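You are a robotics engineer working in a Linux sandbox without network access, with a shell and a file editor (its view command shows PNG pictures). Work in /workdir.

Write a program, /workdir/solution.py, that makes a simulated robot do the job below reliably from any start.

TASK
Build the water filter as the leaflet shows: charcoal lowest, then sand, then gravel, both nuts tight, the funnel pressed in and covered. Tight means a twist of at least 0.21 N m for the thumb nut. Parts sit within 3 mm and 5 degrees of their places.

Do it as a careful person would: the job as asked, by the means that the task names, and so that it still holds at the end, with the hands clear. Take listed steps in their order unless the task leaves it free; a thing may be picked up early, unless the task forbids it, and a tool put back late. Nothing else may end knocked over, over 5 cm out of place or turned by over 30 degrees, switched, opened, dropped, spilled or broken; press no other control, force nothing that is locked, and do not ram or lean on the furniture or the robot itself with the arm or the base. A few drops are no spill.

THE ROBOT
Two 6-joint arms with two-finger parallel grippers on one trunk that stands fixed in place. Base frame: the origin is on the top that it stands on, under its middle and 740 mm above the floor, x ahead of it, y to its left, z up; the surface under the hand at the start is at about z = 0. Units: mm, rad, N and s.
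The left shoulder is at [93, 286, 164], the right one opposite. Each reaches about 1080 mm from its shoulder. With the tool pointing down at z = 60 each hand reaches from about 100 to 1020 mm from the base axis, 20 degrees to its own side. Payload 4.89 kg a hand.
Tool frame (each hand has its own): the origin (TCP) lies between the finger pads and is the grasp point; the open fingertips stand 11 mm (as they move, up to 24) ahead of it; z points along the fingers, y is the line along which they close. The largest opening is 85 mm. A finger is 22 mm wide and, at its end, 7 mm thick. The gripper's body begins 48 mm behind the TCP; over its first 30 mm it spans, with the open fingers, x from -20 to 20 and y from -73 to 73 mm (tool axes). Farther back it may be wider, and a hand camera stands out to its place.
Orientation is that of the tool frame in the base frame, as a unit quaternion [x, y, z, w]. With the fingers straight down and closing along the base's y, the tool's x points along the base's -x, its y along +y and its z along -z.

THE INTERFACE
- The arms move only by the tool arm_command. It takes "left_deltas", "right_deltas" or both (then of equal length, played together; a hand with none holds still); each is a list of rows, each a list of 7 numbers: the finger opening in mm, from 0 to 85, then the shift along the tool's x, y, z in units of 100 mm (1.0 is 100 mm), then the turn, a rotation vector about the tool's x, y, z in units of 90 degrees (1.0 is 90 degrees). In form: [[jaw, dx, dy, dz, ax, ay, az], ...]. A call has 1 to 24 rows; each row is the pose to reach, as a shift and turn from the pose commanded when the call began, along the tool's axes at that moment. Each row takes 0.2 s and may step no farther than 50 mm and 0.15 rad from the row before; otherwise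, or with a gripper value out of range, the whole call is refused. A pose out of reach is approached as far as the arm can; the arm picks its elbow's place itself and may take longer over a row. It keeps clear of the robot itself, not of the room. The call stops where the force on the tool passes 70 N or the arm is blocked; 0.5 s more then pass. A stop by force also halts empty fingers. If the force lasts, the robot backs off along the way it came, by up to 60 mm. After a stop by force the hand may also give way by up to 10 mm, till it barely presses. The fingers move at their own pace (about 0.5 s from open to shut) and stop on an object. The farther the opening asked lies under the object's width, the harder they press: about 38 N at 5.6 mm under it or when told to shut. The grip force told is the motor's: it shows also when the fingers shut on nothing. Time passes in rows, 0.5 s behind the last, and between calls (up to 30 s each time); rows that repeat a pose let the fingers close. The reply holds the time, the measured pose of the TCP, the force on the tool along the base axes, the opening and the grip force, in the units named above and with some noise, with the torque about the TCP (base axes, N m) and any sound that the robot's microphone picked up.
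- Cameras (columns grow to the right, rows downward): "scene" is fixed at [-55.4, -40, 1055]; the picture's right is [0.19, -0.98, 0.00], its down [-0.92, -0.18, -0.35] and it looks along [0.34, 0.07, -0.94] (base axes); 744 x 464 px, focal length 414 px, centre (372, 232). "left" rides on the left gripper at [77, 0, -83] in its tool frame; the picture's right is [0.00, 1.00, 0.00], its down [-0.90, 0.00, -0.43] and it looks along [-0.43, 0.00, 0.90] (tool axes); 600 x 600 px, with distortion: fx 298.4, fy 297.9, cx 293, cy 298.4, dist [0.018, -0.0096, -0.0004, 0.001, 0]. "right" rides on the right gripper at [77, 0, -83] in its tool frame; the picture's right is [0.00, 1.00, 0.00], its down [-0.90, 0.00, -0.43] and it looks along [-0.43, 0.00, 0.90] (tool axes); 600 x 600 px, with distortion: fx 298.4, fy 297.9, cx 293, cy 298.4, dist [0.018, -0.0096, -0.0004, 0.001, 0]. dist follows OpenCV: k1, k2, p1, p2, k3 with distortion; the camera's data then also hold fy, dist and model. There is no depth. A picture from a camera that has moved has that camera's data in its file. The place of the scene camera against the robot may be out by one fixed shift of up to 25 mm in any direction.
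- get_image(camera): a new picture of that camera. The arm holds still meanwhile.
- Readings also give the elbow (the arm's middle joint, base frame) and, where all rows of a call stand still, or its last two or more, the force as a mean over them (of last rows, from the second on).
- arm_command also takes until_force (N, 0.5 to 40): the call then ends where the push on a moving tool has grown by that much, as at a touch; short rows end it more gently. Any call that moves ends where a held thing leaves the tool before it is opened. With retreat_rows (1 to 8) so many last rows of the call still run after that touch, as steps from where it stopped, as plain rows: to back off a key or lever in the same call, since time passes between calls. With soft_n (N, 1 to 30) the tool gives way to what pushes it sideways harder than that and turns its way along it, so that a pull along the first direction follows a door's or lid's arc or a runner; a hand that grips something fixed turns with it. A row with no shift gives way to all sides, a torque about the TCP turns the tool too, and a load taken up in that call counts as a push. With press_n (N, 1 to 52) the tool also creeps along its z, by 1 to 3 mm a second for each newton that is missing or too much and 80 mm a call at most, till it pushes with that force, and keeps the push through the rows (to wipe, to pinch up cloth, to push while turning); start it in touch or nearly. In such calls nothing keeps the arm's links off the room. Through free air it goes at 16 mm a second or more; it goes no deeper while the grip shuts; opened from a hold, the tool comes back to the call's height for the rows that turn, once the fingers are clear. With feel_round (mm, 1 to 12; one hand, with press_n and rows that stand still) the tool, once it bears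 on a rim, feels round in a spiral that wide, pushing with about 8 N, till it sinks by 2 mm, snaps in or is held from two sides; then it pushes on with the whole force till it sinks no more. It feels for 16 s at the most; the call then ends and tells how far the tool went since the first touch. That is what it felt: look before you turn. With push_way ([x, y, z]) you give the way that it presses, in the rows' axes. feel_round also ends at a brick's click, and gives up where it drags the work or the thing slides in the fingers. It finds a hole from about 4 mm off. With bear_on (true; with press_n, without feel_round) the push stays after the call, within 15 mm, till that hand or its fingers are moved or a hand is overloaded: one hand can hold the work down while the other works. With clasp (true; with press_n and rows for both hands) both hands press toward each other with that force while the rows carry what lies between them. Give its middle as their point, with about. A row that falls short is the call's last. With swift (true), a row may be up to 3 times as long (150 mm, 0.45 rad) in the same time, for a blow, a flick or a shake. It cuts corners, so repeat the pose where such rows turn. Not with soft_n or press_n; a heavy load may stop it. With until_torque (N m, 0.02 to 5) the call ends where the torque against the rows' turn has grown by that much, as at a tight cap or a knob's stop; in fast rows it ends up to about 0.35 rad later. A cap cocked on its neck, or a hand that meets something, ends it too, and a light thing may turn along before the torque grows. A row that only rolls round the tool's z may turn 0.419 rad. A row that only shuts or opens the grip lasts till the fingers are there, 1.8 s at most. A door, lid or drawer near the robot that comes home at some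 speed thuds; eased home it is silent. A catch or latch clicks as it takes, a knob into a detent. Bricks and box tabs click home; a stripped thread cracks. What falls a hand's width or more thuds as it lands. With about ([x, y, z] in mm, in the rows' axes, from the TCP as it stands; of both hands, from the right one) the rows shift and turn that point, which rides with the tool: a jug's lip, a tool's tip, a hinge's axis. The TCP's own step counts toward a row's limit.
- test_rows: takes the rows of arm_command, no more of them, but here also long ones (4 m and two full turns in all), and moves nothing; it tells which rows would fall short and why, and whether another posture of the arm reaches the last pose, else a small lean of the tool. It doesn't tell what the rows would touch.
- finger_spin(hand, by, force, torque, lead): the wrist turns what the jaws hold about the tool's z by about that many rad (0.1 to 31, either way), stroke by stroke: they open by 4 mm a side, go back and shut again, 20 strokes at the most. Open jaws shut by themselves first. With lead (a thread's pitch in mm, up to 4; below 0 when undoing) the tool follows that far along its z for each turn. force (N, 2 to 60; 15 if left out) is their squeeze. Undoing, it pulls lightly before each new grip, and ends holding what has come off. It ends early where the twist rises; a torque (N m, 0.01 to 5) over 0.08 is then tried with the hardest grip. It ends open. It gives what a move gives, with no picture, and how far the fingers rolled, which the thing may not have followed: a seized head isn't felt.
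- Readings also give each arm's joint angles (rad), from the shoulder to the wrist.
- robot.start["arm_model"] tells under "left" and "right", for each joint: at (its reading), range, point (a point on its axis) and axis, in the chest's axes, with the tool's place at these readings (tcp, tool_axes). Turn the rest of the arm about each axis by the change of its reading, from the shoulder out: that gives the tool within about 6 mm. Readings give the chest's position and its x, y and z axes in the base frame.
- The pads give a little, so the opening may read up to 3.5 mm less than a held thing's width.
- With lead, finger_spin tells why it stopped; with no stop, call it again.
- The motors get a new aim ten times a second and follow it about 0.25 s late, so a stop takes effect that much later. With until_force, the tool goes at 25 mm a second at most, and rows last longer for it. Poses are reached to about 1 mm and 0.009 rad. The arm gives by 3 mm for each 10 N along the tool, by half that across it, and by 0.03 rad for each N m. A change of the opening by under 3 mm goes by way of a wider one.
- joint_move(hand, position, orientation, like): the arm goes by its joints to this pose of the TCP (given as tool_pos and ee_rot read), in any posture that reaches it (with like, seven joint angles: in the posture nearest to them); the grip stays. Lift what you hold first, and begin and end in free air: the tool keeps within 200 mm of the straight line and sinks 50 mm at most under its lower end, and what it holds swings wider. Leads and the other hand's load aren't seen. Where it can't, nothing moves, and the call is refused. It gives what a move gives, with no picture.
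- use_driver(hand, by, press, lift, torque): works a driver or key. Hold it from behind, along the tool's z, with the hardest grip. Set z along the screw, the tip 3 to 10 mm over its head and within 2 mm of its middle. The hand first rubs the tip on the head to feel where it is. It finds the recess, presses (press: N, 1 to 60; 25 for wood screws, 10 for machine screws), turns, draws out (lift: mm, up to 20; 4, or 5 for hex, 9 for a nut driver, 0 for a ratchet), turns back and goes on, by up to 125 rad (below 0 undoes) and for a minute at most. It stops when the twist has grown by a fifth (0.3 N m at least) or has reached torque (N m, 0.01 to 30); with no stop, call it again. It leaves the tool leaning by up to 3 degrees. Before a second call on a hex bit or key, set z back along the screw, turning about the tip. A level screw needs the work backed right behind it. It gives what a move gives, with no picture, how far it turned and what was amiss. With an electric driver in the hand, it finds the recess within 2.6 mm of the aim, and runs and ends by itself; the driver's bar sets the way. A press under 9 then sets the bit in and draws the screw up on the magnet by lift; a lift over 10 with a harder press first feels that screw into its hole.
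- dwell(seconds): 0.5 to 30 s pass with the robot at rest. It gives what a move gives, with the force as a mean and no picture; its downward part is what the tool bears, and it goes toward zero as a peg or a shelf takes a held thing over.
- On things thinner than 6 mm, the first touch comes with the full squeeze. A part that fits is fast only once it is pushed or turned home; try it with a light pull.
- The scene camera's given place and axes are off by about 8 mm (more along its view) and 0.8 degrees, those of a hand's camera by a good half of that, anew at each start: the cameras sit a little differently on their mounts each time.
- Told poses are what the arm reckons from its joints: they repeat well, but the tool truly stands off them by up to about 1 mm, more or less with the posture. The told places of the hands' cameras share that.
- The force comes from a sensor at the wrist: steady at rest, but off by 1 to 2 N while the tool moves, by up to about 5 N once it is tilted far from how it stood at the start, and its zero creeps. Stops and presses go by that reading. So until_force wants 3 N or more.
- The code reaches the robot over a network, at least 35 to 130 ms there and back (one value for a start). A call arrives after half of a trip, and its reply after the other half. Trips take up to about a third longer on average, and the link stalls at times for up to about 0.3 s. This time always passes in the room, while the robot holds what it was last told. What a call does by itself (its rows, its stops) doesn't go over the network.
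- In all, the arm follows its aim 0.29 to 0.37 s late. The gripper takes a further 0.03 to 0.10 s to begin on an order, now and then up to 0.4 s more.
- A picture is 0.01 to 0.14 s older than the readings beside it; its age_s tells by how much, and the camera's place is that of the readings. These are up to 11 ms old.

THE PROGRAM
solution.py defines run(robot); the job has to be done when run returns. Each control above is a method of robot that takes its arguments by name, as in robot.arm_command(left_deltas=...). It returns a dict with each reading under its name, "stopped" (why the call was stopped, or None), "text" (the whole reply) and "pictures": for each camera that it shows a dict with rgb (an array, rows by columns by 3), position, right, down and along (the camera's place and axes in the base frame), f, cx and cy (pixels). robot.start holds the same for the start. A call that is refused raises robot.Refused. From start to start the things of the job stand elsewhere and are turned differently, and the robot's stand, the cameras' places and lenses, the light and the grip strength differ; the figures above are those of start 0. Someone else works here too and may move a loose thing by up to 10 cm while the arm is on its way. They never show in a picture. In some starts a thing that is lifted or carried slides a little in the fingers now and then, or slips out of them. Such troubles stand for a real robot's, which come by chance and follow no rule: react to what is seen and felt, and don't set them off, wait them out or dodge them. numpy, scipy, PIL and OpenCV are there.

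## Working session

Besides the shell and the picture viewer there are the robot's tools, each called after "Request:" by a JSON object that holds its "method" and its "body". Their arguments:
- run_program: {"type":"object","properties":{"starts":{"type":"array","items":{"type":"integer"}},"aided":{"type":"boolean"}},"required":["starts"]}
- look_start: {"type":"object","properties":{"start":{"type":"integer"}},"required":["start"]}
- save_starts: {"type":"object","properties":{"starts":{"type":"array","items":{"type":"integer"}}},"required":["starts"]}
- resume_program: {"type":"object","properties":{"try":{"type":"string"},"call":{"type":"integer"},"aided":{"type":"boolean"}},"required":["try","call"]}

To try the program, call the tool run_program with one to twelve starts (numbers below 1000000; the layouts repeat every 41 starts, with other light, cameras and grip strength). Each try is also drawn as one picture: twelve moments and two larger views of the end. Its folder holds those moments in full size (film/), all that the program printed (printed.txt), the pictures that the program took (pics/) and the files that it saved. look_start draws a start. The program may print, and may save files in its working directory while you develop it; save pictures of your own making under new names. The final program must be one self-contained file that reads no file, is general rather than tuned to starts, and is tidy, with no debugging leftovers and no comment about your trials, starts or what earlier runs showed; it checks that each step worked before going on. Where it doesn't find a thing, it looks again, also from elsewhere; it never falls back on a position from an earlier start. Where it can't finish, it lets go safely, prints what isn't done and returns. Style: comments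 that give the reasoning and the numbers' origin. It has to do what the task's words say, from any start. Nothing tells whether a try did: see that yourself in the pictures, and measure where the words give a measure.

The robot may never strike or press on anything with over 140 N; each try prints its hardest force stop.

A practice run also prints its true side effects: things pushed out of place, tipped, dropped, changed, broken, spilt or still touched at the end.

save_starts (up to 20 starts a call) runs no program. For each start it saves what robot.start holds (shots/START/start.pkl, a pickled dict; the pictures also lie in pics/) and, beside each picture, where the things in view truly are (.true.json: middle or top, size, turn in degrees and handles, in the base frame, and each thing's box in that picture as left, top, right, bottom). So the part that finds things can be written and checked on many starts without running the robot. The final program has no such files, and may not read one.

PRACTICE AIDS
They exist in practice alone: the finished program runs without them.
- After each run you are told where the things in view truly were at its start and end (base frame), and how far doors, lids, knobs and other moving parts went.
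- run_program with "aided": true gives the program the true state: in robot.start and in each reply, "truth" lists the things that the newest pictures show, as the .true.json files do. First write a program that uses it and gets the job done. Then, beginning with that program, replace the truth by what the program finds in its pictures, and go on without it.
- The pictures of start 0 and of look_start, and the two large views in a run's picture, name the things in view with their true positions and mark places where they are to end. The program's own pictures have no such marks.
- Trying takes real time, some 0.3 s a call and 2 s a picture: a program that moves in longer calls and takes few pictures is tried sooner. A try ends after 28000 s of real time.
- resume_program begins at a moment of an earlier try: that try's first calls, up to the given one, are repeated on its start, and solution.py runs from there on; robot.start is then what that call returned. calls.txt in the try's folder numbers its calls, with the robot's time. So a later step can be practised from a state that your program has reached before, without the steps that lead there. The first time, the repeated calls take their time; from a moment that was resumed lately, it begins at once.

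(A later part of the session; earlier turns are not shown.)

```bash
cd /workdir && cat src/30_vision.py
```

```text
# ---------------------------------------------------------------------------------------------
# Vision: a shape's edges are projected into the hand cameras' pictures and laid on their edges.
# ---------------------------------------------------------------------------------------------

# Tints are log(red / green) and log(blue / green), which shadows leave alone. These are the
# parts' tints less that of the wooden table, so that a camera's colour cast drops out.
WOOD, GREY, RED, BLUE, YELLOW, WHITE = range(6)
TINTS = np.array([(0, 0), (-0.16, 0.23), (0.9, 0.15), (-0.45, 0.7), (0.03, -0.4)], np.float32)


def tint(rgb):
    level = np.log(rgb + 8)
    return level[..., ::2] - level[..., 1:2]


def camera_pose(picture):
    axes = np.stack([picture['right'], picture['down'], picture['along']], 1)
    return pose(picture['position'], Rotation.from_matrix(axes).as_matrix())


class Lens:
    """A hand camera. 'told' is its given place on the tool, 'mount' the calibrated one."""

    def __init__(self, picture, tool):
        self.told = inverse(tool) @ camera_pose(picture)
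        self.focal = np.array([picture['f'], picture.get('fy', picture['f'])], np.float32)
        self.centre = np.array([picture['cx'], picture['cy']], np.float32)
        self.size = picture['rgb'].shape[1::-1]
        K = np.array([[self.focal[0], 0, self.centre[0]], [0, self.focal[1], self.centre[1]], [0, 0, 1]])
        dist = np.array(picture.get('dist', np.zeros(5)), float)
        self.maps = cv2.initUndistortRectifyMap(K, dist, None, K, self.size, cv2.CV_32FC1)
        self.mount, self.woods = self.told, []

    def pixels(self, points):
        """Pixels of points in the camera's frame."""
        return points[..., :2] / np.maximum(points[..., 2:], 1) * self.focal + self.centre

    def beside(self, things, camera):
        """The pixels that none of the things covers, for the camera at this pose."""
        clear = np.zeros(self.size[::-1], np.uint8)
        clear[2:-2, 2:-2] = 1
        for thing in things:
            for solid in thing.shape.solids:
                points = apply(inverse(camera) @ thing.pose, solid.skin())
                points = points[points[:, 2] > 20]
                if len(points) > 2:
                    cv2.fillConvexPoly(clear, cv2.convexHull(self.pixels(points).astype(np.int32)), 0)
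        return cv2.erode(clear, np.ones((7, 7), np.uint8)) > 0


class View:
    """One picture, freed of distortion, with the tool's pose when it was taken."""

    def __init__(self, lens, picture, opening):
        self.lens, self.opening = lens, round(opening)
        self.tool = camera_pose(picture) @ inverse(lens.told)
        raw = np.asarray(picture['rgb'], np.float32)
        rgb = cv2.remap(raw, *lens.maps, cv2.INTER_CUBIC, borderMode=cv2.BORDER_REPLICATE)
        self.rgb = cv2.GaussianBlur(np.clip(rgb, 0, 255), (0, 0), 0.6)
        tints = tint(self.rgb[::6, ::6]).reshape(-1, 2)
        warm = tints[np.abs(tints[:, 0] - tints[:, 1] - 0.6) < 0.3]
        if len(warm) > 0.15 * len(tints):
            lens.woods.append(np.median(warm, 0))

    @cached_property
    def hues(self):
        """For each hue, the pixels that have it. An overexposed pixel may be of any part's hue.
        White has twice the wood's blue, the parts holder 1.4 times."""
        tints = tint(cv2.GaussianBlur(self.rgb, (0, 0), 1.0)) - np.median(self.lens.woods, 0)
        nearest = np.argmin([np.square(tints - t).sum(2) for t in TINTS], 0)
        red, _, blue = self.rgb.transpose(2, 0, 1)
        white = blue > min(1.65 * np.median(np.append(blue[nearest == WOOD], 120)), 235)
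        return np.array([nearest == WOOD, *((nearest == hue) | (red > 248) for hue in range(GREY, WHITE)), white])

    def since(self, earlier, known):
        """This view with hues only where it differs from an earlier one from the same place, and
        with the known things masked. The arm comes back to a place to within 2 pixels."""
        now, before = (np.log(view.rgb + 20) for view in (self, earlier))
        now = now - np.median(now - before)
        near = np.ones((5, 5), np.uint8)
        changed = (np.maximum(now - cv2.dilate(before, near), cv2.erode(before, near) - now) > 0.06).any(2)
        news = copy.copy(self)
        news.hues = self.hues & (cv2.dilate(changed.astype(np.uint8), near) > 0)
        news.clear = self.clear & self.lens.beside(known, self.camera)
        return news

    @cached_property
    def sharp(self):
        """Edge directions as doubled angles: length 1 at a clear edge, 0 where there is none."""
        level = np.log(cv2.GaussianBlur(self.rgb, (0, 0), 0.6) + 20)
        gradient = (cv2.Sobel(level, -1, 1, 0) + 1j * cv2.Sobel(level, -1, 0, 1)) / 8
        square = (gradient ** 2).mean(2)
        parts = (square.real, square.imag, (np.abs(gradient) ** 2).mean(2))
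        real, imag, power = (cv2.GaussianBlur(p, (0, 0), 0.7) for p in parts)
        # Wood grain and shadows change by under 3 % a pixel; a part's edge changes by more.
        return ((real + 1j * imag) / (power + 0.03 ** 2)).astype(np.complex64)

    @cached_property
    def soft(self):
        """The same, spread over some pixels for a coarse search."""
        field = 1.5 * ndimage.gaussian_filter(self.sharp, 2.5)
        return field / np.maximum(np.abs(field), 1)

    @cached_property
    def clear(self):
        """The pixels that the hand itself does not cover."""
        return self.lens.beside([Thing(gripper(self.opening), self.tool)], self.camera)

    @property
    def camera(self):
        return self.tool @ self.lens.mount

    def pixels(self, points):
        return self.lens.pixels(apply(inverse(self.camera), points))

    def cells(self, pixels):
        column, row = (np.clip(pixels[..., i] + 0.5, 0, self.lens.size[i] - 1).astype(np.intp)
                       for i in (0, 1))
        return row, column

    def shows(self, points):
        return self.clear[self.cells(self.pixels(points))]

    def colours(self, points):
        return self.rgb[self.cells(self.pixels(points))]


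class Thing:
    """A shape at a pose. 'score' is the share of its visible edges that the pictures bore out."""

    def __init__(self, shape, where, score=0.0):
        self.shape, self.pose, self.score = shape, where, score

    @property
    def middle(self):
        return apply(self.pose, self.shape.middle)

    @property
    def tilt(self):
        return angle_between(self.pose[:3, 2], UP)

    @cached_property
    def skin(self):
        return apply(self.pose, self.shape.skin)

    def distance(self, points):
        return self.shape.distance(apply(inverse(self.pose), points))


def rough_scores(shape, poses, views, hue=None, soft=False):
    """How well the shape's edges, and its hue if given, agree with the views at each of many poses."""
    stride = max(1, (len(shape.edges) + 2 * len(shape.flanks)) // 50)
    total, count = np.zeros((2, len(poses)))
    for view, first in itertools.product(views, range(0, len(poses), 4000)):
        placed = (inverse(view.camera) @ poses[first:first + 4000]).astype(np.float32)
        rotations, origins = placed[:, :3, :3].transpose(0, 2, 1), placed[:, None, :3, 3]
        share = shown = np.ones(len(placed), bool)
        if hue is not None:
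            cells = view.cells(view.lens.pixels(shape.core @ rotations + origins))
            clear = view.clear[cells]
            shown = clear.mean(1) > 0.6
            share = (view.hues[hue][cells] & clear).sum(1) / np.maximum(clear.sum(1), 1)
        count[first:first + 4000] += shown
        worth = np.flatnonzero(shown & (share > 0.3))
        rotations, origins = rotations[worth], origins[worth]
        points, tangents, facing = shape.outline(-(rotations @ origins.transpose(0, 2, 1))[..., 0], stride)
        points, tangents = points @ rotations + origins, tangents @ rotations
        run = tangents[..., :2] * points[..., 2:] - points[..., :2] * tangents[..., 2:]
        run = run[..., 0] + 1j * run[..., 1]
        cells = view.cells(view.lens.pixels(points))
        agree = -((view.soft if soft else view.sharp)[cells] * run.conj() / (run + 1e-6)).real
        counted = facing & view.clear[cells]
        agree = (agree * counted).sum(1) / np.maximum(counted.sum(1), 0.7 * facing.sum(1) + 1)
        total[first + worth] += agree * np.minimum(share[worth] + 0.3, 1)
    # The extra half view keeps a place that few views show from winning by luck.
    return total / (count + 0.5)


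def visible_edges(thing, view, others):
    """The thing's edge points and tangents, in its own frame, that nothing hides in this view."""
    eye = view.camera[:3, 3]
    points, tangents, seen = (v[0] for v in thing.shape.outline(apply(inverse(thing.pose), eye)[None]))
    world = apply(thing.pose, points)
    pixels = view.pixels(world)
    seen = seen & ((pixels > 5) & (pixels < np.subtract(view.lens.size, 6))).all(1)
    for cover in (thing, Thing(gripper(view.opening), view.tool), *others):
        back = inverse(cover.pose)
        seen[seen] = ~cover.shape.hides(apply(back, world[seen]), apply(back, eye))
    return points[seen], tangents[seen]


def match_edges(where, points, tangents, view, span):
    """For each edge point: the direction across the edge in the picture, how many pixels that way
    the picture's edge lies, and how clear it is."""
    to_camera = inverse(view.camera) @ where
    p, t = apply(to_camera, points), tangents @ to_camera[:3, :3].T
    along = unit(t[:, :2] * p[:, 2:] - p[:, :2] * t[:, 2:])
    across = along[:, ::-1] * (1, -1)
    steps = np.arange(-span - 1, span + 1.01, 0.5)
    line = view.lens.pixels(p)[:, None] + across[:, None] * steps[:, None]
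    strips = [cv2.remap(view.rgb, (line + along[:, None] * side).astype(np.float32), None,
                        cv2.INTER_LINEAR, borderMode=cv2.BORDER_REPLICATE) for side in (-1, 0, 1)]
    profile = sum(strips) / 3
    slope = norm(profile[:, 2:] - profile[:, :-2]) / math.sqrt(3)
    sideways = norm(strips[2] - strips[0])[:, 2:-2] / (2 * math.sqrt(3))
    before, here, after = slope[:, :-2], slope[:, 1:-1], slope[:, 2:]
    contrast = np.maximum(here - sideways, 0) / (profile[:, 2:-2].mean(2) + 30)
    clearness = contrast ** 2 / (contrast ** 2 + 0.035 ** 2) * ((here >= before) & (here > after))
    best = (clearness * np.exp(-(steps[2:-2] / span) ** 2)).argmax(1)
    pick = np.arange(len(p)), best
    bend = np.minimum(before[pick] + after[pick] - 2 * here[pick], -1e-3)
    offset = steps[2:-2][best] + np.clip(0.25 * (before[pick] - after[pick]) / bend, -0.25, 0.25)
    return across, offset, clearness[pick]


def edge_motion(where, points, across, view):
    """How many pixels each point moves across its edge with a twist of the thing."""
    to_camera = inverse(view.camera) @ where
    p = apply(to_camera, points)
    pull = across * view.lens.focal / p[:, 2:]
    pull = np.column_stack([pull, -(pull * p[:, :2]).sum(1) / p[:, 2]]) @ to_camera[:3, :3]
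    return np.hstack([pull, np.cross(points, pull)])


def fit(thing, views, slack, others=(), spans=(3, 2, 1.5), riders=(), frame=None):
    """The thing moved onto the pictures' edges. slack is how far it may plausibly be off, as a
    twist of the frame (the base's axes at its middle, if none is given); spans are the widths of
    the search, in pixels, round by round. others may hide it; riders lend it their edges."""
    where = frame = pose(thing.middle) if frame is None else frame
    stiffness = 1 / (np.square(slack) + 1e-10)
    edges = []
    for view in views:
        points, tangents = [], []
        for member in (thing, *riders):
            p, t = visible_edges(member, view, [o for o in (thing, *riders, *others) if o is not member])
            ride = inverse(frame) @ member.pose
            points.append(apply(ride, p))
            tangents.append(t @ ride[:3, :3].T)
        if sum(map(len, points)) >= 15:
            edges.append((view, np.concatenate(points), np.concatenate(tangents)))
    agreement = []
    for span in np.repeat(spans, 3):
        drift = inverse(frame) @ where
        H, g = np.diag(stiffness), -stiffness * np.append(drift[:3, 3], rotvec(drift))
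        agreement = []
        for view, points, tangents in edges:
            across, offset, clearness = match_edges(where, points, tangents, view, span)
            J = edge_motion(where, points, across, view)
            # Neighbouring points err alike, so a view counts for 30 measurements at most.
            weight = 2 * clearness / (1 + (offset / (0.4 * span)) ** 2) * min(30 / len(points), 1)
            H, g = H + J.T @ (J * weight[:, None]), g + J.T @ (weight * offset)
            # A few edge points agree by chance, so a scrap of the thing counts for less.
            agreement.append(np.sum(clearness * np.exp(-(offset / 1.2) ** 2)) / (len(points) + 8))
        where = where @ twist(np.linalg.solve(H, g))
    # An arm or an unknown thing may hide it in some views, so the worst third does not count.
    best = sorted(agreement)[len(agreement) // 3:]
    return Thing(thing.shape, where @ inverse(frame) @ thing.pose, float(np.mean(best)) if best else 0.0)


def locate(shape, guesses, views, slack, others=(), hue=None, frame=None):
    """The thing as the views show it near these guessed poses: rounds of ever smaller random
    twists bring it within the few pixels from which a fit takes hold."""
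    poses, dice = np.array(guesses), np.random.default_rng(0)
    pivot = pose(apply(poses[0], shape.middle)) if frame is None else frame
    count = max(400, 2400 // max(len(views), 1))
    for scale in (1.0, 0.8, 0.6, 0.45, 0.3, 0.2):
        steps = pivot @ twists(dice.normal(size=(count, 6)) * slack * scale) @ inverse(pivot)
        poses = np.concatenate([poses, steps @ poses[dice.integers(len(poses), size=count)]])
        poses = poses[np.argsort(-rough_scores(shape, poses, views, hue, soft=scale > 0.7))[:12]]
    return fit(Thing(shape, poses[0]), views, np.multiply(slack, 0.5), others, frame=frame)


def showing(views, thing):
    return [view for view in views if view.shows(apply(thing.pose, thing.shape.core)).mean() > 0.5]


def leeway(thing):
    """How far a coarse guess at a resting thing may be off. Plates often lean on the parts holder;
    a round thing on its end stands straight, and pictures would show a small tilt only faintly."""
    if thing.shape is STAND:
        return 4, 4, 0, 0, 0, 0.04
    if thing.shape.period:
        return 4, 4, 4, 0.15, 0.15, 0.05
    return (4, 4, 2, 0, 0, 0) if math.sin(thing.tilt) < 0.01 else (4, 4, 2, 0.06, 0.06, 0.12)


def settled(shape, hue, guesses, views, others=()):
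    """A resting thing as many views show it. One within 2.5 mm of the table stands on it."""
    guess = Thing(shape, guesses[0])
    views = showing(views, guess)
    thing = locate(shape, guesses, views, leeway(guess), others, hue)
    lowest = thing.skin[:, 2].min()
    if lowest < 2.5:
        thing = fit(Thing(shape, shift(0, 0, -lowest) @ thing.pose), views, (2, 2, 0, 0, 0, 0), others, (2, 1.5))
    thing.score *= min(hue_share(thing, hue, views) + 0.4, 1)
    return thing


def grounded(shape, attitude):
    """The shift that sets the shape on the table in this attitude, its middle over the origin."""
    x, y, _ = apply(attitude, shape.middle)
    return shift(-x, -y, -apply(attitude, shape.skin)[:, 2].min())


def resting(shape, tilt=0):
    """Poses in which the shape rests at this tilt, in degrees. The headings lie so close that its
    ends move 9 mm from one to the next."""
    tipped = grounded(shape, turn(tilt * DEG, 0, 0)) @ turn(tilt * DEG, 0, 0)
    period = shape.period if tilt % 180 == 0 else 2 * math.pi
    count = max(1, math.ceil(period * shape.reach / 9))
    return np.array([turn(0, 0, period * k / count) @ tipped for k in range(count)])


def search(shape, hue, attitudes, places, views, others=(), tries=6):
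    """Likely poses of the shape, best first, from trying each attitude at each place."""
    middles = places + UP * np.mean(attitudes[:, 2, :3] @ shape.core.mean(0) + attitudes[:, 2, 3])
    shown, matched = np.zeros((2, len(places)))
    for view in views:
        near_hue = cv2.dilate(view.hues[hue].astype(np.uint8), np.ones((25, 25), np.uint8))
        shown += view.shows(middles)
        matched += view.shows(middles) * near_hue[view.cells(view.pixels(middles))]
    places = places[matched > 0.55 * shown]
    poses = np.tile(attitudes.astype(np.float32), (len(places), 1, 1, 1))
    poses[..., :3, 3] += places[:, None]
    poses = poses.reshape(-1, 4, 4)
    scores = rough_scores(shape, poses, views, hue, soft=True)
    poses = poses[np.argsort(-scores)[:min(8000, np.sum(scores > 0.05))]].astype(float)
    for other in others:
        cores = shape.core @ poses[:, :3, :3].transpose(0, 2, 1) + poses[:, None, :3, 3]
        poses = poses[other.distance(cores).min(1) > 0]
    found = []
    for _ in range(tries):
        if not len(poses):
            break
        middles = poses[:, :3, :3] @ shape.middle + poses[:, :3, 3]
        alike = (norm(middles - middles[0]) < 0.3 * shape.reach + 8) & (poses[:, :3, 2] @ poses[0, :3, 2] > 0.85)
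        if shape.period:
            alike &= np.abs(poses[:, :3, 0] @ poses[0, :3, 0]) > 0.95
        found.append(settled(shape, hue, poses[alike][:12], views, others))
        poses = poses[~alike]
    return distinct(found, others)


def distinct(things, others=()):
    """The things, best first, without those that a better one or one of the others rules out.
    Where two fit about as well, the upright one is the likelier."""
    kept = []
    for thing in sorted(things, key=lambda t: -t.score - 0.06 * (t.tilt < 45 * DEG)):
        if not any(overlap(thing, other) for other in (*kept, *others)):
            kept.append(thing)
    return kept


def hue_share(thing, hue, views):
    core = apply(thing.pose, thing.shape.core)
    tinted = [view.hues[hue][view.cells(view.pixels(core))][view.shows(core)] for view in views]
    return sum(map(np.sum, tinted)) / max(sum(map(len, tinted)), 1)


def overlap(a, b):
    """Whether two things would have to pass through each other."""
    if norm(a.middle - b.middle) > a.shape.reach + b.shape.reach:
        return False
    return norm(a.middle - b.middle) < 14 or min(np.mean(a.distance(b.skin) > -2),
                                                 np.mean(b.distance(a.skin) > -2)) < 0.97


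def grid(low, high, step, levels=(0.0,)):
    """Places that cover a rectangle, on the table or at these levels."""
    lines = [np.arange(a, b + step / 2, step) for a, b in zip(low, high)]
    return np.stack(np.meshgrid(*lines, levels, indexing='ij'), -1).reshape(-1, 3)


def calibrate(things, views):
    """Moves each camera's mount, and the things along the table, till all views agree.
    things are (thing, hue) and stand on the table."""
    lenses = list({view.lens: None for view in views})
    sightings = []
    for (k, (thing, hue)), view in itertools.product(enumerate(things), views):
        if not view.shows(apply(thing.pose, thing.shape.core)).all():
            continue
        # The given mounts are off by some 5 mm and half a degree: up to 14 mm on the table.
        poses = np.array([pose(p) @ thing.pose for p in grid((-14, -14), (14, 14), 2)])
        guess = poses[rough_scores(thing.shape, poses, [view], hue).argmax()]
        slack = (3, 3, 3, 0.01, 0.01, 0.04) if thing.shape is STAND else (3, 3, 1, 0, 0, 0)
        seen = fit(Thing(thing.shape, guess), [view], slack)
        if seen.score > 0.33:
            points, tangents = visible_edges(seen, view, ())
            across, offset, clearness = match_edges(seen.pose, points, tangents, view, 1.5)
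            aim = (view.pixels(apply(seen.pose, points)) * across).sum(1) + offset
            sightings.append((k, view, points, across, aim, np.sqrt(clearness)))

    def unpack(x):
        """The unknowns are scaled so that 5 is a usual error for each."""
        moves, slides = x[:6 * len(lenses)].reshape(-1, 6), x[6 * len(lenses):].reshape(-1, 3)
        for lens, move in zip(lenses, moves):
            lens.mount = lens.told @ twist(move * (1, 1, 1, 0.002, 0.002, 0.002))
        return [t.pose @ twist((dx, dy, 0, 0, 0, a / 100)) for (t, _), (dx, dy, a) in zip(things, slides)]

    def errors(x):
        poses = unpack(x)
        return np.concatenate([x / 5] + [
            weight * ((view.pixels(apply(poses[k], points)) * across).sum(1) - aim)
            for k, view, points, across, aim, weight in sightings])

    x = np.zeros(6 * len(lenses) + 3 * len(things))
    for loss in ('soft_l1', 'cauchy'):
        x = least_squares(errors, x, loss=loss, f_scale=0.5, max_nfev=20).x
    return [(Thing(thing.shape, where), hue) for (thing, hue), where in zip(things, unpack(x))]
```

```bash
cd /workdir && cat src/40_robot.py src/45_hand.py
```

```text
# ---------------------------------------------------------------------------------------------
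# The arms' geometry. Link lengths are those of robot.start["arm_model"]; the links' girths were
# taken from pictures. Joint angles are the six that move, in the order of the readings.
# ---------------------------------------------------------------------------------------------

UPPER_ARM, FOREARM, WRIST_LINK, HAND_LENGTH, SIDE_STEP = 425.0, 392.0, 100.0, 242.0, 134.0
MAST = np.array([[0, 0, 0, 0, 0, 50, 48.0], [-15, 0, 100, -166, 0, 800, 28.0]])


def capsule_distance(points, capsules):
    """From each point to the nearest of the capsules, given as rows of (end, end, radius)."""
    start, run = capsules[:, :3], capsules[:, 3:6] - capsules[:, :3]
    offset = points[:, None] - start
    along = np.clip((offset * run).sum(-1) / (run * run).sum(-1), 0, 1)
    return (norm(offset - along[..., None] * run) - capsules[:, 6]).min(1)


def beads(capsules):
    """Points along the capsules, 25 mm apart at most, and the radius at each."""
    counts = (norm(capsules[:, 3:6] - capsules[:, :3]) // 25 + 2).astype(int)
    points = [np.linspace(c[:3], c[3:6], n) for c, n in zip(capsules, counts)]
    return np.concatenate(points), np.repeat(capsules[:, 6], counts)


class Linkage:
    """One arm. side is 1 for the left and -1 for the right: they mirror each other."""

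    def __init__(self, model, chest, side):
        self.side = side
        self.base = np.add(chest, model['point'][0])
        self.limits = np.delete(model['range'], 2, 0)

    def _plane(self, swivel):
        """The level direction in which the arm reaches, and the one to which its hand is set off."""
        cos, sin = math.cos(swivel), math.sin(swivel)
        return np.array([cos, -self.side * sin, 0]), np.array([-sin, -self.side * cos, 0])

    def joints(self, tool):
        """The joint angles for a tool pose, or None where the arm can't take it with room to spare."""
        fingers = tool[:3, 2]
        wrist = tool[:3, 3] - HAND_LENGTH * fingers - self.base
        away = math.hypot(*wrist[:2])
        if away < SIDE_STEP + 20:
            return None
        swivel = -self.side * math.atan2(wrist[1], wrist[0]) - math.asin(SIDE_STEP / away)
        ahead, inward = self._plane(swivel)
        link = unit(np.cross(inward, fingers)) * self.side
        out, up = (wrist - WRIST_LINK * link) @ np.array([ahead, UP]).T
        bend = (out ** 2 + up ** 2 - UPPER_ARM ** 2 - FOREARM ** 2) / (2 * UPPER_ARM * FOREARM)
        if abs(bend) > 0.96:
            return None
        elbow = math.acos(bend)
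        shoulder = math.atan2(out, up) - math.atan2(FOREARM * math.sin(elbow), UPPER_ARM + FOREARM * bend)
        nod = shoulder + elbow + math.pi / 2 - math.atan2(link @ ahead, link[2])
        wag = math.acos(np.clip(fingers @ inward, -1, 1))
        roll = self.side * math.atan2(np.cross(link, tool[:3, 0]) @ fingers, -link @ tool[:3, 0])
        angles = np.array([swivel, shoulder, elbow, nod, wag, roll])
        room = np.minimum(angles - self.limits[:, 0], self.limits[:, 1] - angles)
        # With the fingers along the shoulder's axis two joints line up, and the wrist would whirl.
        return angles if room.min() > 0.08 and math.sin(wag) > 0.35 else None

    def raised(self, tool, level):
        """The tool lifted to a level, and drawn toward the arm's base if it can't reach so high."""
        lifted = shift(0, 0, max(level - tool[2, 3], 0)) @ tool
        inward = unit((self.base - tool[:3, 3]) * (1, 1, 0))
        poses = (pose(inward * pull) @ lifted for pull in range(0, 300, 20))
        return next((p for p in poses if self.joints(p) is not None), lifted)

    def _chain(self, angles):
        swivel, shoulder, elbow, nod, wag, _ = angles
        ahead, inward = self._plane(swivel)
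        upper, fore, link = (ahead * math.sin(a) + UP * math.cos(a) for a in
                             (shoulder, shoulder + elbow, shoulder + elbow + math.pi / 2 - nod))
        fingers = np.cross(link, inward) * self.side * math.sin(wag) + inward * math.cos(wag)
        return inward, upper, fore, link, fingers

    def tool(self, angles):
        inward, upper, fore, link, fingers = self._chain(angles)
        place = (self.base + UPPER_ARM * upper + FOREARM * fore + SIDE_STEP * inward
                 + WRIST_LINK * link + HAND_LENGTH * fingers)
        axes = np.stack([-link, np.cross(fingers, -link), fingers], 1)
        return pose(place, axes) @ turn(0, 0, -self.side * angles[5])

    def capsules(self, angles):
        """Rows 0 to 3 are the base and upper arm, 4 and 5 the forearm, 6 and 7 the wrist."""
        inward, upper, fore, link, fingers = self._chain(angles)
        base, elbow = self.base, self.base + UPPER_ARM * upper
        end = elbow + FOREARM * fore
        knuckle = end + SIDE_STEP * inward
        wrist = knuckle + WRIST_LINK * link
        return np.array([np.r_[a, b, r] for a, b, r in (
            (base - 160 * UP, base + 20 * UP, 62),
            (base + 38 * inward, base + 158 * inward, 60),
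            (base + 138 * inward, elbow + 138 * inward, 50),
            (elbow + 27 * inward, elbow + 147 * inward, 55),
            (elbow + 7 * inward, end + 7 * inward, 40),
            (end - 13 * inward, knuckle, 40),
            (knuckle - 10 * link, wrist + 10 * link, 40),
            (wrist - 20 * fingers, wrist + 100 * fingers, 40))])


# ---------------------------------------------------------------------------------------------
# One hand: its moves, its grip and its camera.
# ---------------------------------------------------------------------------------------------

class Setback(Exception):
    """A step went amiss in a way that a fresh look and another try may mend."""


def line(start, end, step=45.0):
    """Poses along the straight way, a row apart: a row may be 50 mm and 0.15 rad long."""
    move = inverse(start) @ end
    move = np.append(move[:3, 3], rotvec(move))
    count = max(1, math.ceil(norm(move[:3]) / step), math.ceil(norm(move[3:]) / 0.14))
    return list(start @ twists(np.linspace(0 * move, move, count + 1)[1:]))


class Hand:
    """'aim' is the commanded pose, from which rows count; 'load' is what the jaws hold, as a
    thing in the tool's frame."""

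    def __init__(self, robot, name, side):
        self.robot, self.name, self.side = robot, name, side
        self.reply = robot.start
        model = robot.start['arm_model'][name]
        self.linkage = Linkage(model, robot.start['chest position'], side)
        self.aim = pose(self.read('tool_pos'), Rotation.from_matrix(np.transpose(model['tool_axes'])).as_matrix())
        self.lens = Lens(robot.start['pictures'][name], self.aim)
        self.jaw, self.load, self.held_width = 85.0, None, 0.0

    def read(self, what):
        return np.float64(self.reply[f'{self.name}_{what}'])

    @property
    def measured(self):
        return pose(self.read('tool_pos'), Rotation.from_quat(self.read('ee_rot')).as_matrix())

    @property
    def opening(self):
        return round(self.held_width if self.load else self.jaw)

    def resync(self):
        """Takes the aim from the readings. The arm sags by a few mrad, which would add up if it
        were taken over each time, so the aim keeps its orientation unless that is plainly off."""
        measured = self.measured
        if norm(rotvec(inverse(self.aim) @ measured)) < 0.015:
            measured[:3, :3] = self.aim[:3, :3]
        self.aim = measured

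    def send(self, poses, **options):
        """One call. Returns whether it ended at a touch."""
        steps = inverse(self.aim) @ np.array(poses)
        rows = [[self.jaw, *(s[:3, 3] / 100).tolist(), *(rotvec(s) / (math.pi / 2)).tolist()] for s in steps]
        self.reply = self.robot.arm_command(**{f'{self.name}_deltas': rows}, **options)
        self.aim = poses[-1]
        stopped = self.reply['stopped'] or ('out of reach' if 'out of reach' in self.reply['text'] else '')
        if stopped:
            self.resync()
        if self.load and ('left the tool' in stopped or self.read('width') < self.held_width - 8):
            self.load = None
            raise Setback('it left the fingers')
        if stopped and 'as much as was asked' not in stopped:
            raise Setback(stopped)
        return bool(stopped)

    def play(self, poses, **options):
        """Runs through poses that lie a row apart. Returns whether a touch ended it."""
        while poses:
            # A row's turn counts from the call's start, so a call keeps short of half a turn.
            turns = [norm(rotvec(inverse(self.aim) @ p)) for p in poses[:24]]
            count = next((k for k, angle in enumerate(turns) if angle > 2.4), len(turns))
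            if self.send(poses[:count], **options):
                return True
            poses = poses[count:]
        return False

    def move(self, *goals, step=45.0):
        corners = (self.aim, *goals)
        self.play([p for a, b in zip(corners, goals) for p in line(a, b, step)])

    def probe(self, goal, step=5.0):
        """Moves till the goal or a touch, and tells which. The arm stops 0.25 s late and gives
        3 mm for 10 N, so rows of 5 mm meet a thing with some 25 N and rows of 1.5 mm with 10."""
        return self.play(line(self.aim, goal, step), until_force=4)

    def rise(self, height):
        """Straight up, the first 20 mm slowly. The last rows let the lagging arm catch up."""
        top = shift(0, 0, height) @ self.aim
        clear = shift(0, 0, min(height, 20)) @ self.aim
        self.play([*line(self.aim, clear, 10), *line(clear, top), top])

    def press(self, force, **options):
        """Pushes along the fingers, then eases off by as much as the arm gave (0.35 mm a newton)."""
        self.send([self.aim] * 8, press_n=force, **options)
        push = max(-self.read('wrist_force') @ self.aim[:3, 2] - 1, 0)
        self.move(self.aim @ shift(0, 0, -0.35 * push))
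        self.settle()

    def open(self, opening):
        self.jaw, self.load = float(opening), None
        self.send([self.aim])

    def shut(self):
        """Grips as firmly as the gripper can, and returns the width of what it holds."""
        self.jaw = 0.0
        self.send([self.aim])
        self.held_width = float(self.read('width'))
        return self.held_width

    def settle(self):
        self.reply = self.robot.dwell(seconds=0.6)
        self.resync()

    def look(self):
        self.settle()
        picture = self.robot.get_image(camera=self.name)['pictures'][self.name]
        return View(self.lens, picture, self.read('width'))
```

```bash
cd /workdir && cat src/50_room.py
```

```text
# ---------------------------------------------------------------------------------------------
# The parts in the leaflet's order, and the table with all that stands on it.
# ---------------------------------------------------------------------------------------------

SPINS = tuple(np.arange(24) * 15 * DEG)


@dataclass(frozen=True)
class Hold:
    """A place by which a part can be held: round unless it allows only some spins of the hand."""
    width: float
    height: float   # of that place in the part
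    depth: float    # how far past it the fingertips go
    along: float = 0.0
    spins: tuple = SPINS

    def grip(self, spin, lean):
        """A tool pose in the part's frame; with no lean the fingers point down the part's axis."""
        return downward(self.along, 0, self.height, spin, lean) @ shift(0, 0, self.depth - tip_reach(self.width))


@dataclass(eq=False)
class Part:
    name: str
    shape: Shape
    hue: int
    seat: tuple         # x and z of its foot in the stand's frame
    entry: float        # how far over its place of rest it first meets the filter
    holds: tuple        # best first
    tilts: tuple        # the tilts, in degrees, at which it can lie other than upright
    releases: tuple     # the tilts at which it may be let go on the table, best first
    thread: float = 0   # how far over its seat it comes to rest, to be screwed down from there

    def guise(self, tilt):
        """The shape and hue by which it is known when it rests at this tilt."""
        lying = self.shape is SLEEVE and math.sin(tilt) > 0.7
        return (LYING_SLEEVE, WHITE) if lying else (self.shape, self.hue)

    def seats(self, height=0.0):
        """Its seat in the stand's frame, at each turn that it may have there."""
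        x, z = self.seat
        return [shift(x, 0, z + height) @ turn(0, 0, a) for a in (SPINS[::12] if self.shape.period else SPINS)]


def plate_holds(boss, height):
    """A plate's round boss leaves the hand free to turn clear of the rods. Its edges, near either
    end, serve to turn it over."""
    return boss, *(Hold(54, height, 8, along, SPINS[::12]) for along in (-45, 45))


# The seats follow from the parts' heights, stacked on the sole and on the rods' shoulders. Grips
# go as deep as the part or the 37 mm pads allow.
CUP_KIND = dict(shape=CUP, entry=6, holds=(Hold(54, 39, 13),), tilts=(90, 180), releases=(0, 20, 90))
CARTRIDGE_KIND = dict(shape=CARTRIDGE, entry=7, holds=(Hold(52, 23, 13),), tilts=(90, 180), releases=(0, 20, 90))
SLEEVE_KIND = dict(shape=SLEEVE, entry=135, holds=(Hold(20, 92, 13),), tilts=(90,), releases=(0,))
NUT_KIND = dict(shape=NUT, entry=11, holds=(Hold(30, 10, 6),), tilts=(90, 180), releases=(0, 90), thread=7.5)
PARTS = (
    Part('cup', hue=GREY, seat=(0, 12), **CUP_KIND),
    Part('spout plate', SPOUT_PLATE, GREY, (0, 71), 143, plate_holds(Hold(24, 20.5, 3.2), 13), (180,), (0, 30, 45, 60)),
    Part('charcoal', hue=GREY, seat=(0, 88), **CARTRIDGE_KIND),
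    Part('sand', hue=YELLOW, seat=(0, 124), **CARTRIDGE_KIND),
    Part('gravel', hue=GREY, seat=(0, 160), **CARTRIDGE_KIND),
    Part('first sleeve', hue=GREY, seat=(ROD_X, 88), **SLEEVE_KIND),
    Part('second sleeve', hue=GREY, seat=(-ROD_X, 88), **SLEEVE_KIND),
    Part('top plate', TOP_PLATE, BLUE, (0, 196.5), 26.5, plate_holds(Hold(32, 14, 5.3), 4), (180,), (0, 30, 45, 60)),
    Part('first nut', hue=YELLOW, seat=(ROD_X, 204.5), **NUT_KIND),
    Part('second nut', hue=YELLOW, seat=(-ROD_X, 204.5), **NUT_KIND),
    Part('funnel', FUNNEL, RED, (0, 205.8), 9, (Hold(58, 41, 13),), (62, 90, 180), (0, 62)),
    Part('lid', LID, GREY, (0, 249.8), 8, (Hold(16, 19.5, 6.5), Hold(59, 10, 8)), (145, 180), (0, 20, 40)),
)
NAMED = {part.name: part for part in PARTS}

TABLE_TOP = (-20, -560), (660, 640)     # the part of it between the robot and the wall
TALL = 290.0                            # over the leaflet, the tallest thing on the table
WALL_X = 715.0
BELIEVED, SURE = 0.36, 0.47             # a part's fit scores 0.5 to 0.85, that to clutter under 0.35


class Relief:
    """How high unknown things may stand over each place: up to the lowest point through which some
    picture shows the table's wood. What no picture clears counts as tall."""
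    LOW, HIGH, CELL = (-120, -720), (760, 760), 10

    def __init__(self, views=(), known=()):
        self.places = grid(self.LOW, self.HIGH, self.CELL)
        self.size = np.subtract(self.HIGH, self.LOW) // self.CELL + 1
        heights = np.full(len(self.places), TALL)
        for view in views:
            wood = cv2.erode((view.hues[WOOD] & view.clear).astype(np.uint8), np.ones((3, 3), np.uint8))
            for z in np.arange(0, TALL, 15):
                heights[(heights > z) & (wood[view.cells(view.pixels(self.places + z * UP))] > 0)] = z
        modelled = np.zeros(self.size, bool)
        for thing in known:
            modelled[self.cells(thing.skin)] = True
        heights = heights.reshape(self.size) * ~ndimage.binary_dilation(modelled, iterations=2)
        self.heights = ndimage.maximum_filter(heights, 3)

    def cells(self, points):
        index = np.round((points[:, :2] - self.LOW) / self.CELL).astype(int)
        return tuple(np.clip(index, 0, self.size - 1).T)

    def depth(self, points):
        """How deep under it each point lies."""
        return self.heights[self.cells(points)] - points[:, 2]

    def free_places(self, things):
        """Places on bare table, each with its distance from the nearest thing."""
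        taken = self.heights > 0
        for thing in things:
            taken[self.cells(thing.skin)] = True
        return self.places, self.CELL * ndimage.distance_transform_edt(~taken).ravel()


class Table:
    """What the pictures have shown. 'loose' gives the thing for each part whose place is known,
    'seated' lists the parts that are built in, 'phantoms' what only looked like a part."""

    def __init__(self):
        self.stand, self.loose, self.taken_from, self.seated = None, {}, {}, []
        self.relief, self.first_views, self.phantoms = Relief(), (), []

    def riders(self):
        return [Thing(part.shape, self.stand.pose @ part.seats()[0]) for part in self.seated]

    def things(self, but=None):
        loose = [thing for part, thing in self.loose.items() if part is not but]
        return [self.stand, *self.riders(), *loose] if self.stand else loose

    def height_in_seat(self, part):
        """How far over its seat a loose part is, or infinity if it isn't in line with the seat."""
        off = inverse(self.stand.pose @ part.seats()[0]) @ self.loose[part].pose
        askew = abs(wrap(heading(off), math.pi)) if part.shape.period else 0
        return off[2, 3] if norm(off[:2, 3]) < 3.5 and max(askew, self.loose[part].tilt) < 5 * DEG else math.inf

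    def find_stand(self, views):
        found = search(STAND, GREY, resting(STAND), grid((40, -300), (540, 300), 7), views, tries=3)
        if not found or found[0].score < 0.8 * BELIEVED:
            raise Setback('the stand is not to be seen')
        # The stand looks the same from both ends; it keeps the end from which its seats count.
        flipped = self.stand and found[0].pose[:3, 0] @ self.stand.pose[:3, 0] < 0
        self.stand = Thing(STAND, found[0].pose @ turn(0, 0, math.pi if flipped else 0))

    def calibrate(self, views):
        """Sets the cameras' mounts right by the stand and the cartridges, which are plain to see."""
        self.find_stand(views)
        marks = [(self.stand, GREY)]
        for hue, count in ((YELLOW, 1), (GREY, 2)):
            found = search(CARTRIDGE, hue, resting(CARTRIDGE), grid(*TABLE_TOP, 7), views, [self.stand],
                           tries=2 * count + 1)
            marks += [(Thing(CARTRIDGE, shift(*thing.middle[:2], 0)), hue) for thing in found[:count]]
        self.stand = calibrate(calibrate(marks, views), views)[0][0]

    def sight_stand(self, views, others=()):
        """Puts the stand where these views show it. Returns it as seen: afloat by the cameras' own
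        errors in height and tilt, so that those drop out against a part in the same picture."""
        def fitted():
            return fit(self.stand, views, (4, 4, 1, 0.004, 0.004, 0.03), others, (5, 3, 2, 1.5), self.riders())

        seen = fitted()
        if seen.score < BELIEVED:
            self.find_stand(views)
            seen = fitted()
        if seen.score < 0.8 * BELIEVED:
            raise Setback('the stand does not look as it should')
        self.stand = Thing(STAND, shift(*seen.middle[:2], 0) @ turn(0, 0, heading(seen.pose)), seen.score)
        return seen

    def take_stock(self, views):
        """Confirms what is known, and searches for the rest."""
        if not self.first_views:
            self.calibrate(views)
            self.first_views = views
        self.sight_stand(views)
        for part, thing in list(self.loose.items()):
            seen = settled(*part.guise(thing.tilt), [thing.pose], views, self.things(part))
            if seen.score > max(0.75 * thing.score, 0.8 * BELIEVED):
                self.loose[part] = seen
            else:
                self.take(part)
        # Coloured parts come first, then the grey ones from the most to the least distinct.
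        for name in ('sand', 'top plate', 'funnel', 'first nut', 'charcoal', 'spout plate', 'first sleeve',
                     'lid', 'cup'):
            kind = NAMED[name]
            missing = [part for part in PARTS if (part.shape, part.hue) == (kind.shape, kind.hue)
                       and part not in self.loose and part not in self.seated]
            if missing:
                found = self.search_for(missing[0], len(missing), views)
                if name == 'charcoal':
                    found.sort(key=lambda thing: filling_brightness(thing, views))
                self.loose.update(zip(missing, found))
        self.relief = Relief(views, self.things())

    def search_for(self, part, count, views):
        """The likeliest things of the part's kind. Clutter can pass for a lying part more easily
        than for an upright one, so that takes a better fit."""
        things = self.things() + self.phantoms

        def hunt(tilts, places, where, least):
            for tilt in tilts:
                shape, hue = part.guise(tilt * DEG)
                hits = search(shape, hue, resting(shape, tilt), places, where, things, 2 * count + 3)
                found.extend(thing for thing in hits if thing.score > least)

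        def enough():
            return sum(thing.score > SURE for thing in distinct(found)) >= count

        # The parts holder is 5 mm thick, and its rails for the plates stand higher.
        table = grid(*TABLE_TOP, 7, (0, 12) if part.shape.period else (2,))
        found = []
        hunt([0], table, views, BELIEVED)
        if part in self.taken_from:
            # A part that got away may be back in its place, or in its seat, or else it lies where
            # the pictures have changed. Failing that, it fell into the stand.
            for guess in (self.taken_from[part], self.stand.pose @ part.seats(part.thread)[0]):
                thing = settled(*part.guise(Thing(part.shape, guess).tilt), [guess], views, things)
                found += [thing] if thing.score > SURE else []
            news = [view.since(first, self.things()) for view in views for first in self.first_views
                    if view.lens is first.lens and np.allclose(view.tool, first.tool, 0, (0.05, 0.05, 0.05, 3))]
            hunt((0, *part.tilts), table, news, 0.8 * BELIEVED)
            x, y, _ = self.stand.middle
            if not enough():
                hunt((0, *part.tilts), grid((x - 80, y - 80), (x + 80, y + 80), 7, (12, 88, part.seat[1])), views, SURE)
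        elif not enough():
            hunt(part.tilts, table, views, SURE)
        return distinct(found, things)[:count]

    def take(self, part):
        self.taken_from[part] = self.loose.pop(part).pose


def filling_brightness(cartridge, views):
    """A cartridge's top against its white nipple: charcoal gives about -1.3 and gravel -0.5."""
    top, nipple = (apply(cartridge.pose, circle(r, z)[:, 0]) for r, z in ((20, 36), (9.3, 43)))
    return np.median([np.log(view.colours(top).mean() / view.colours(nipple).mean())
                      for view in views if view.shows(top).all()] or [0])
```

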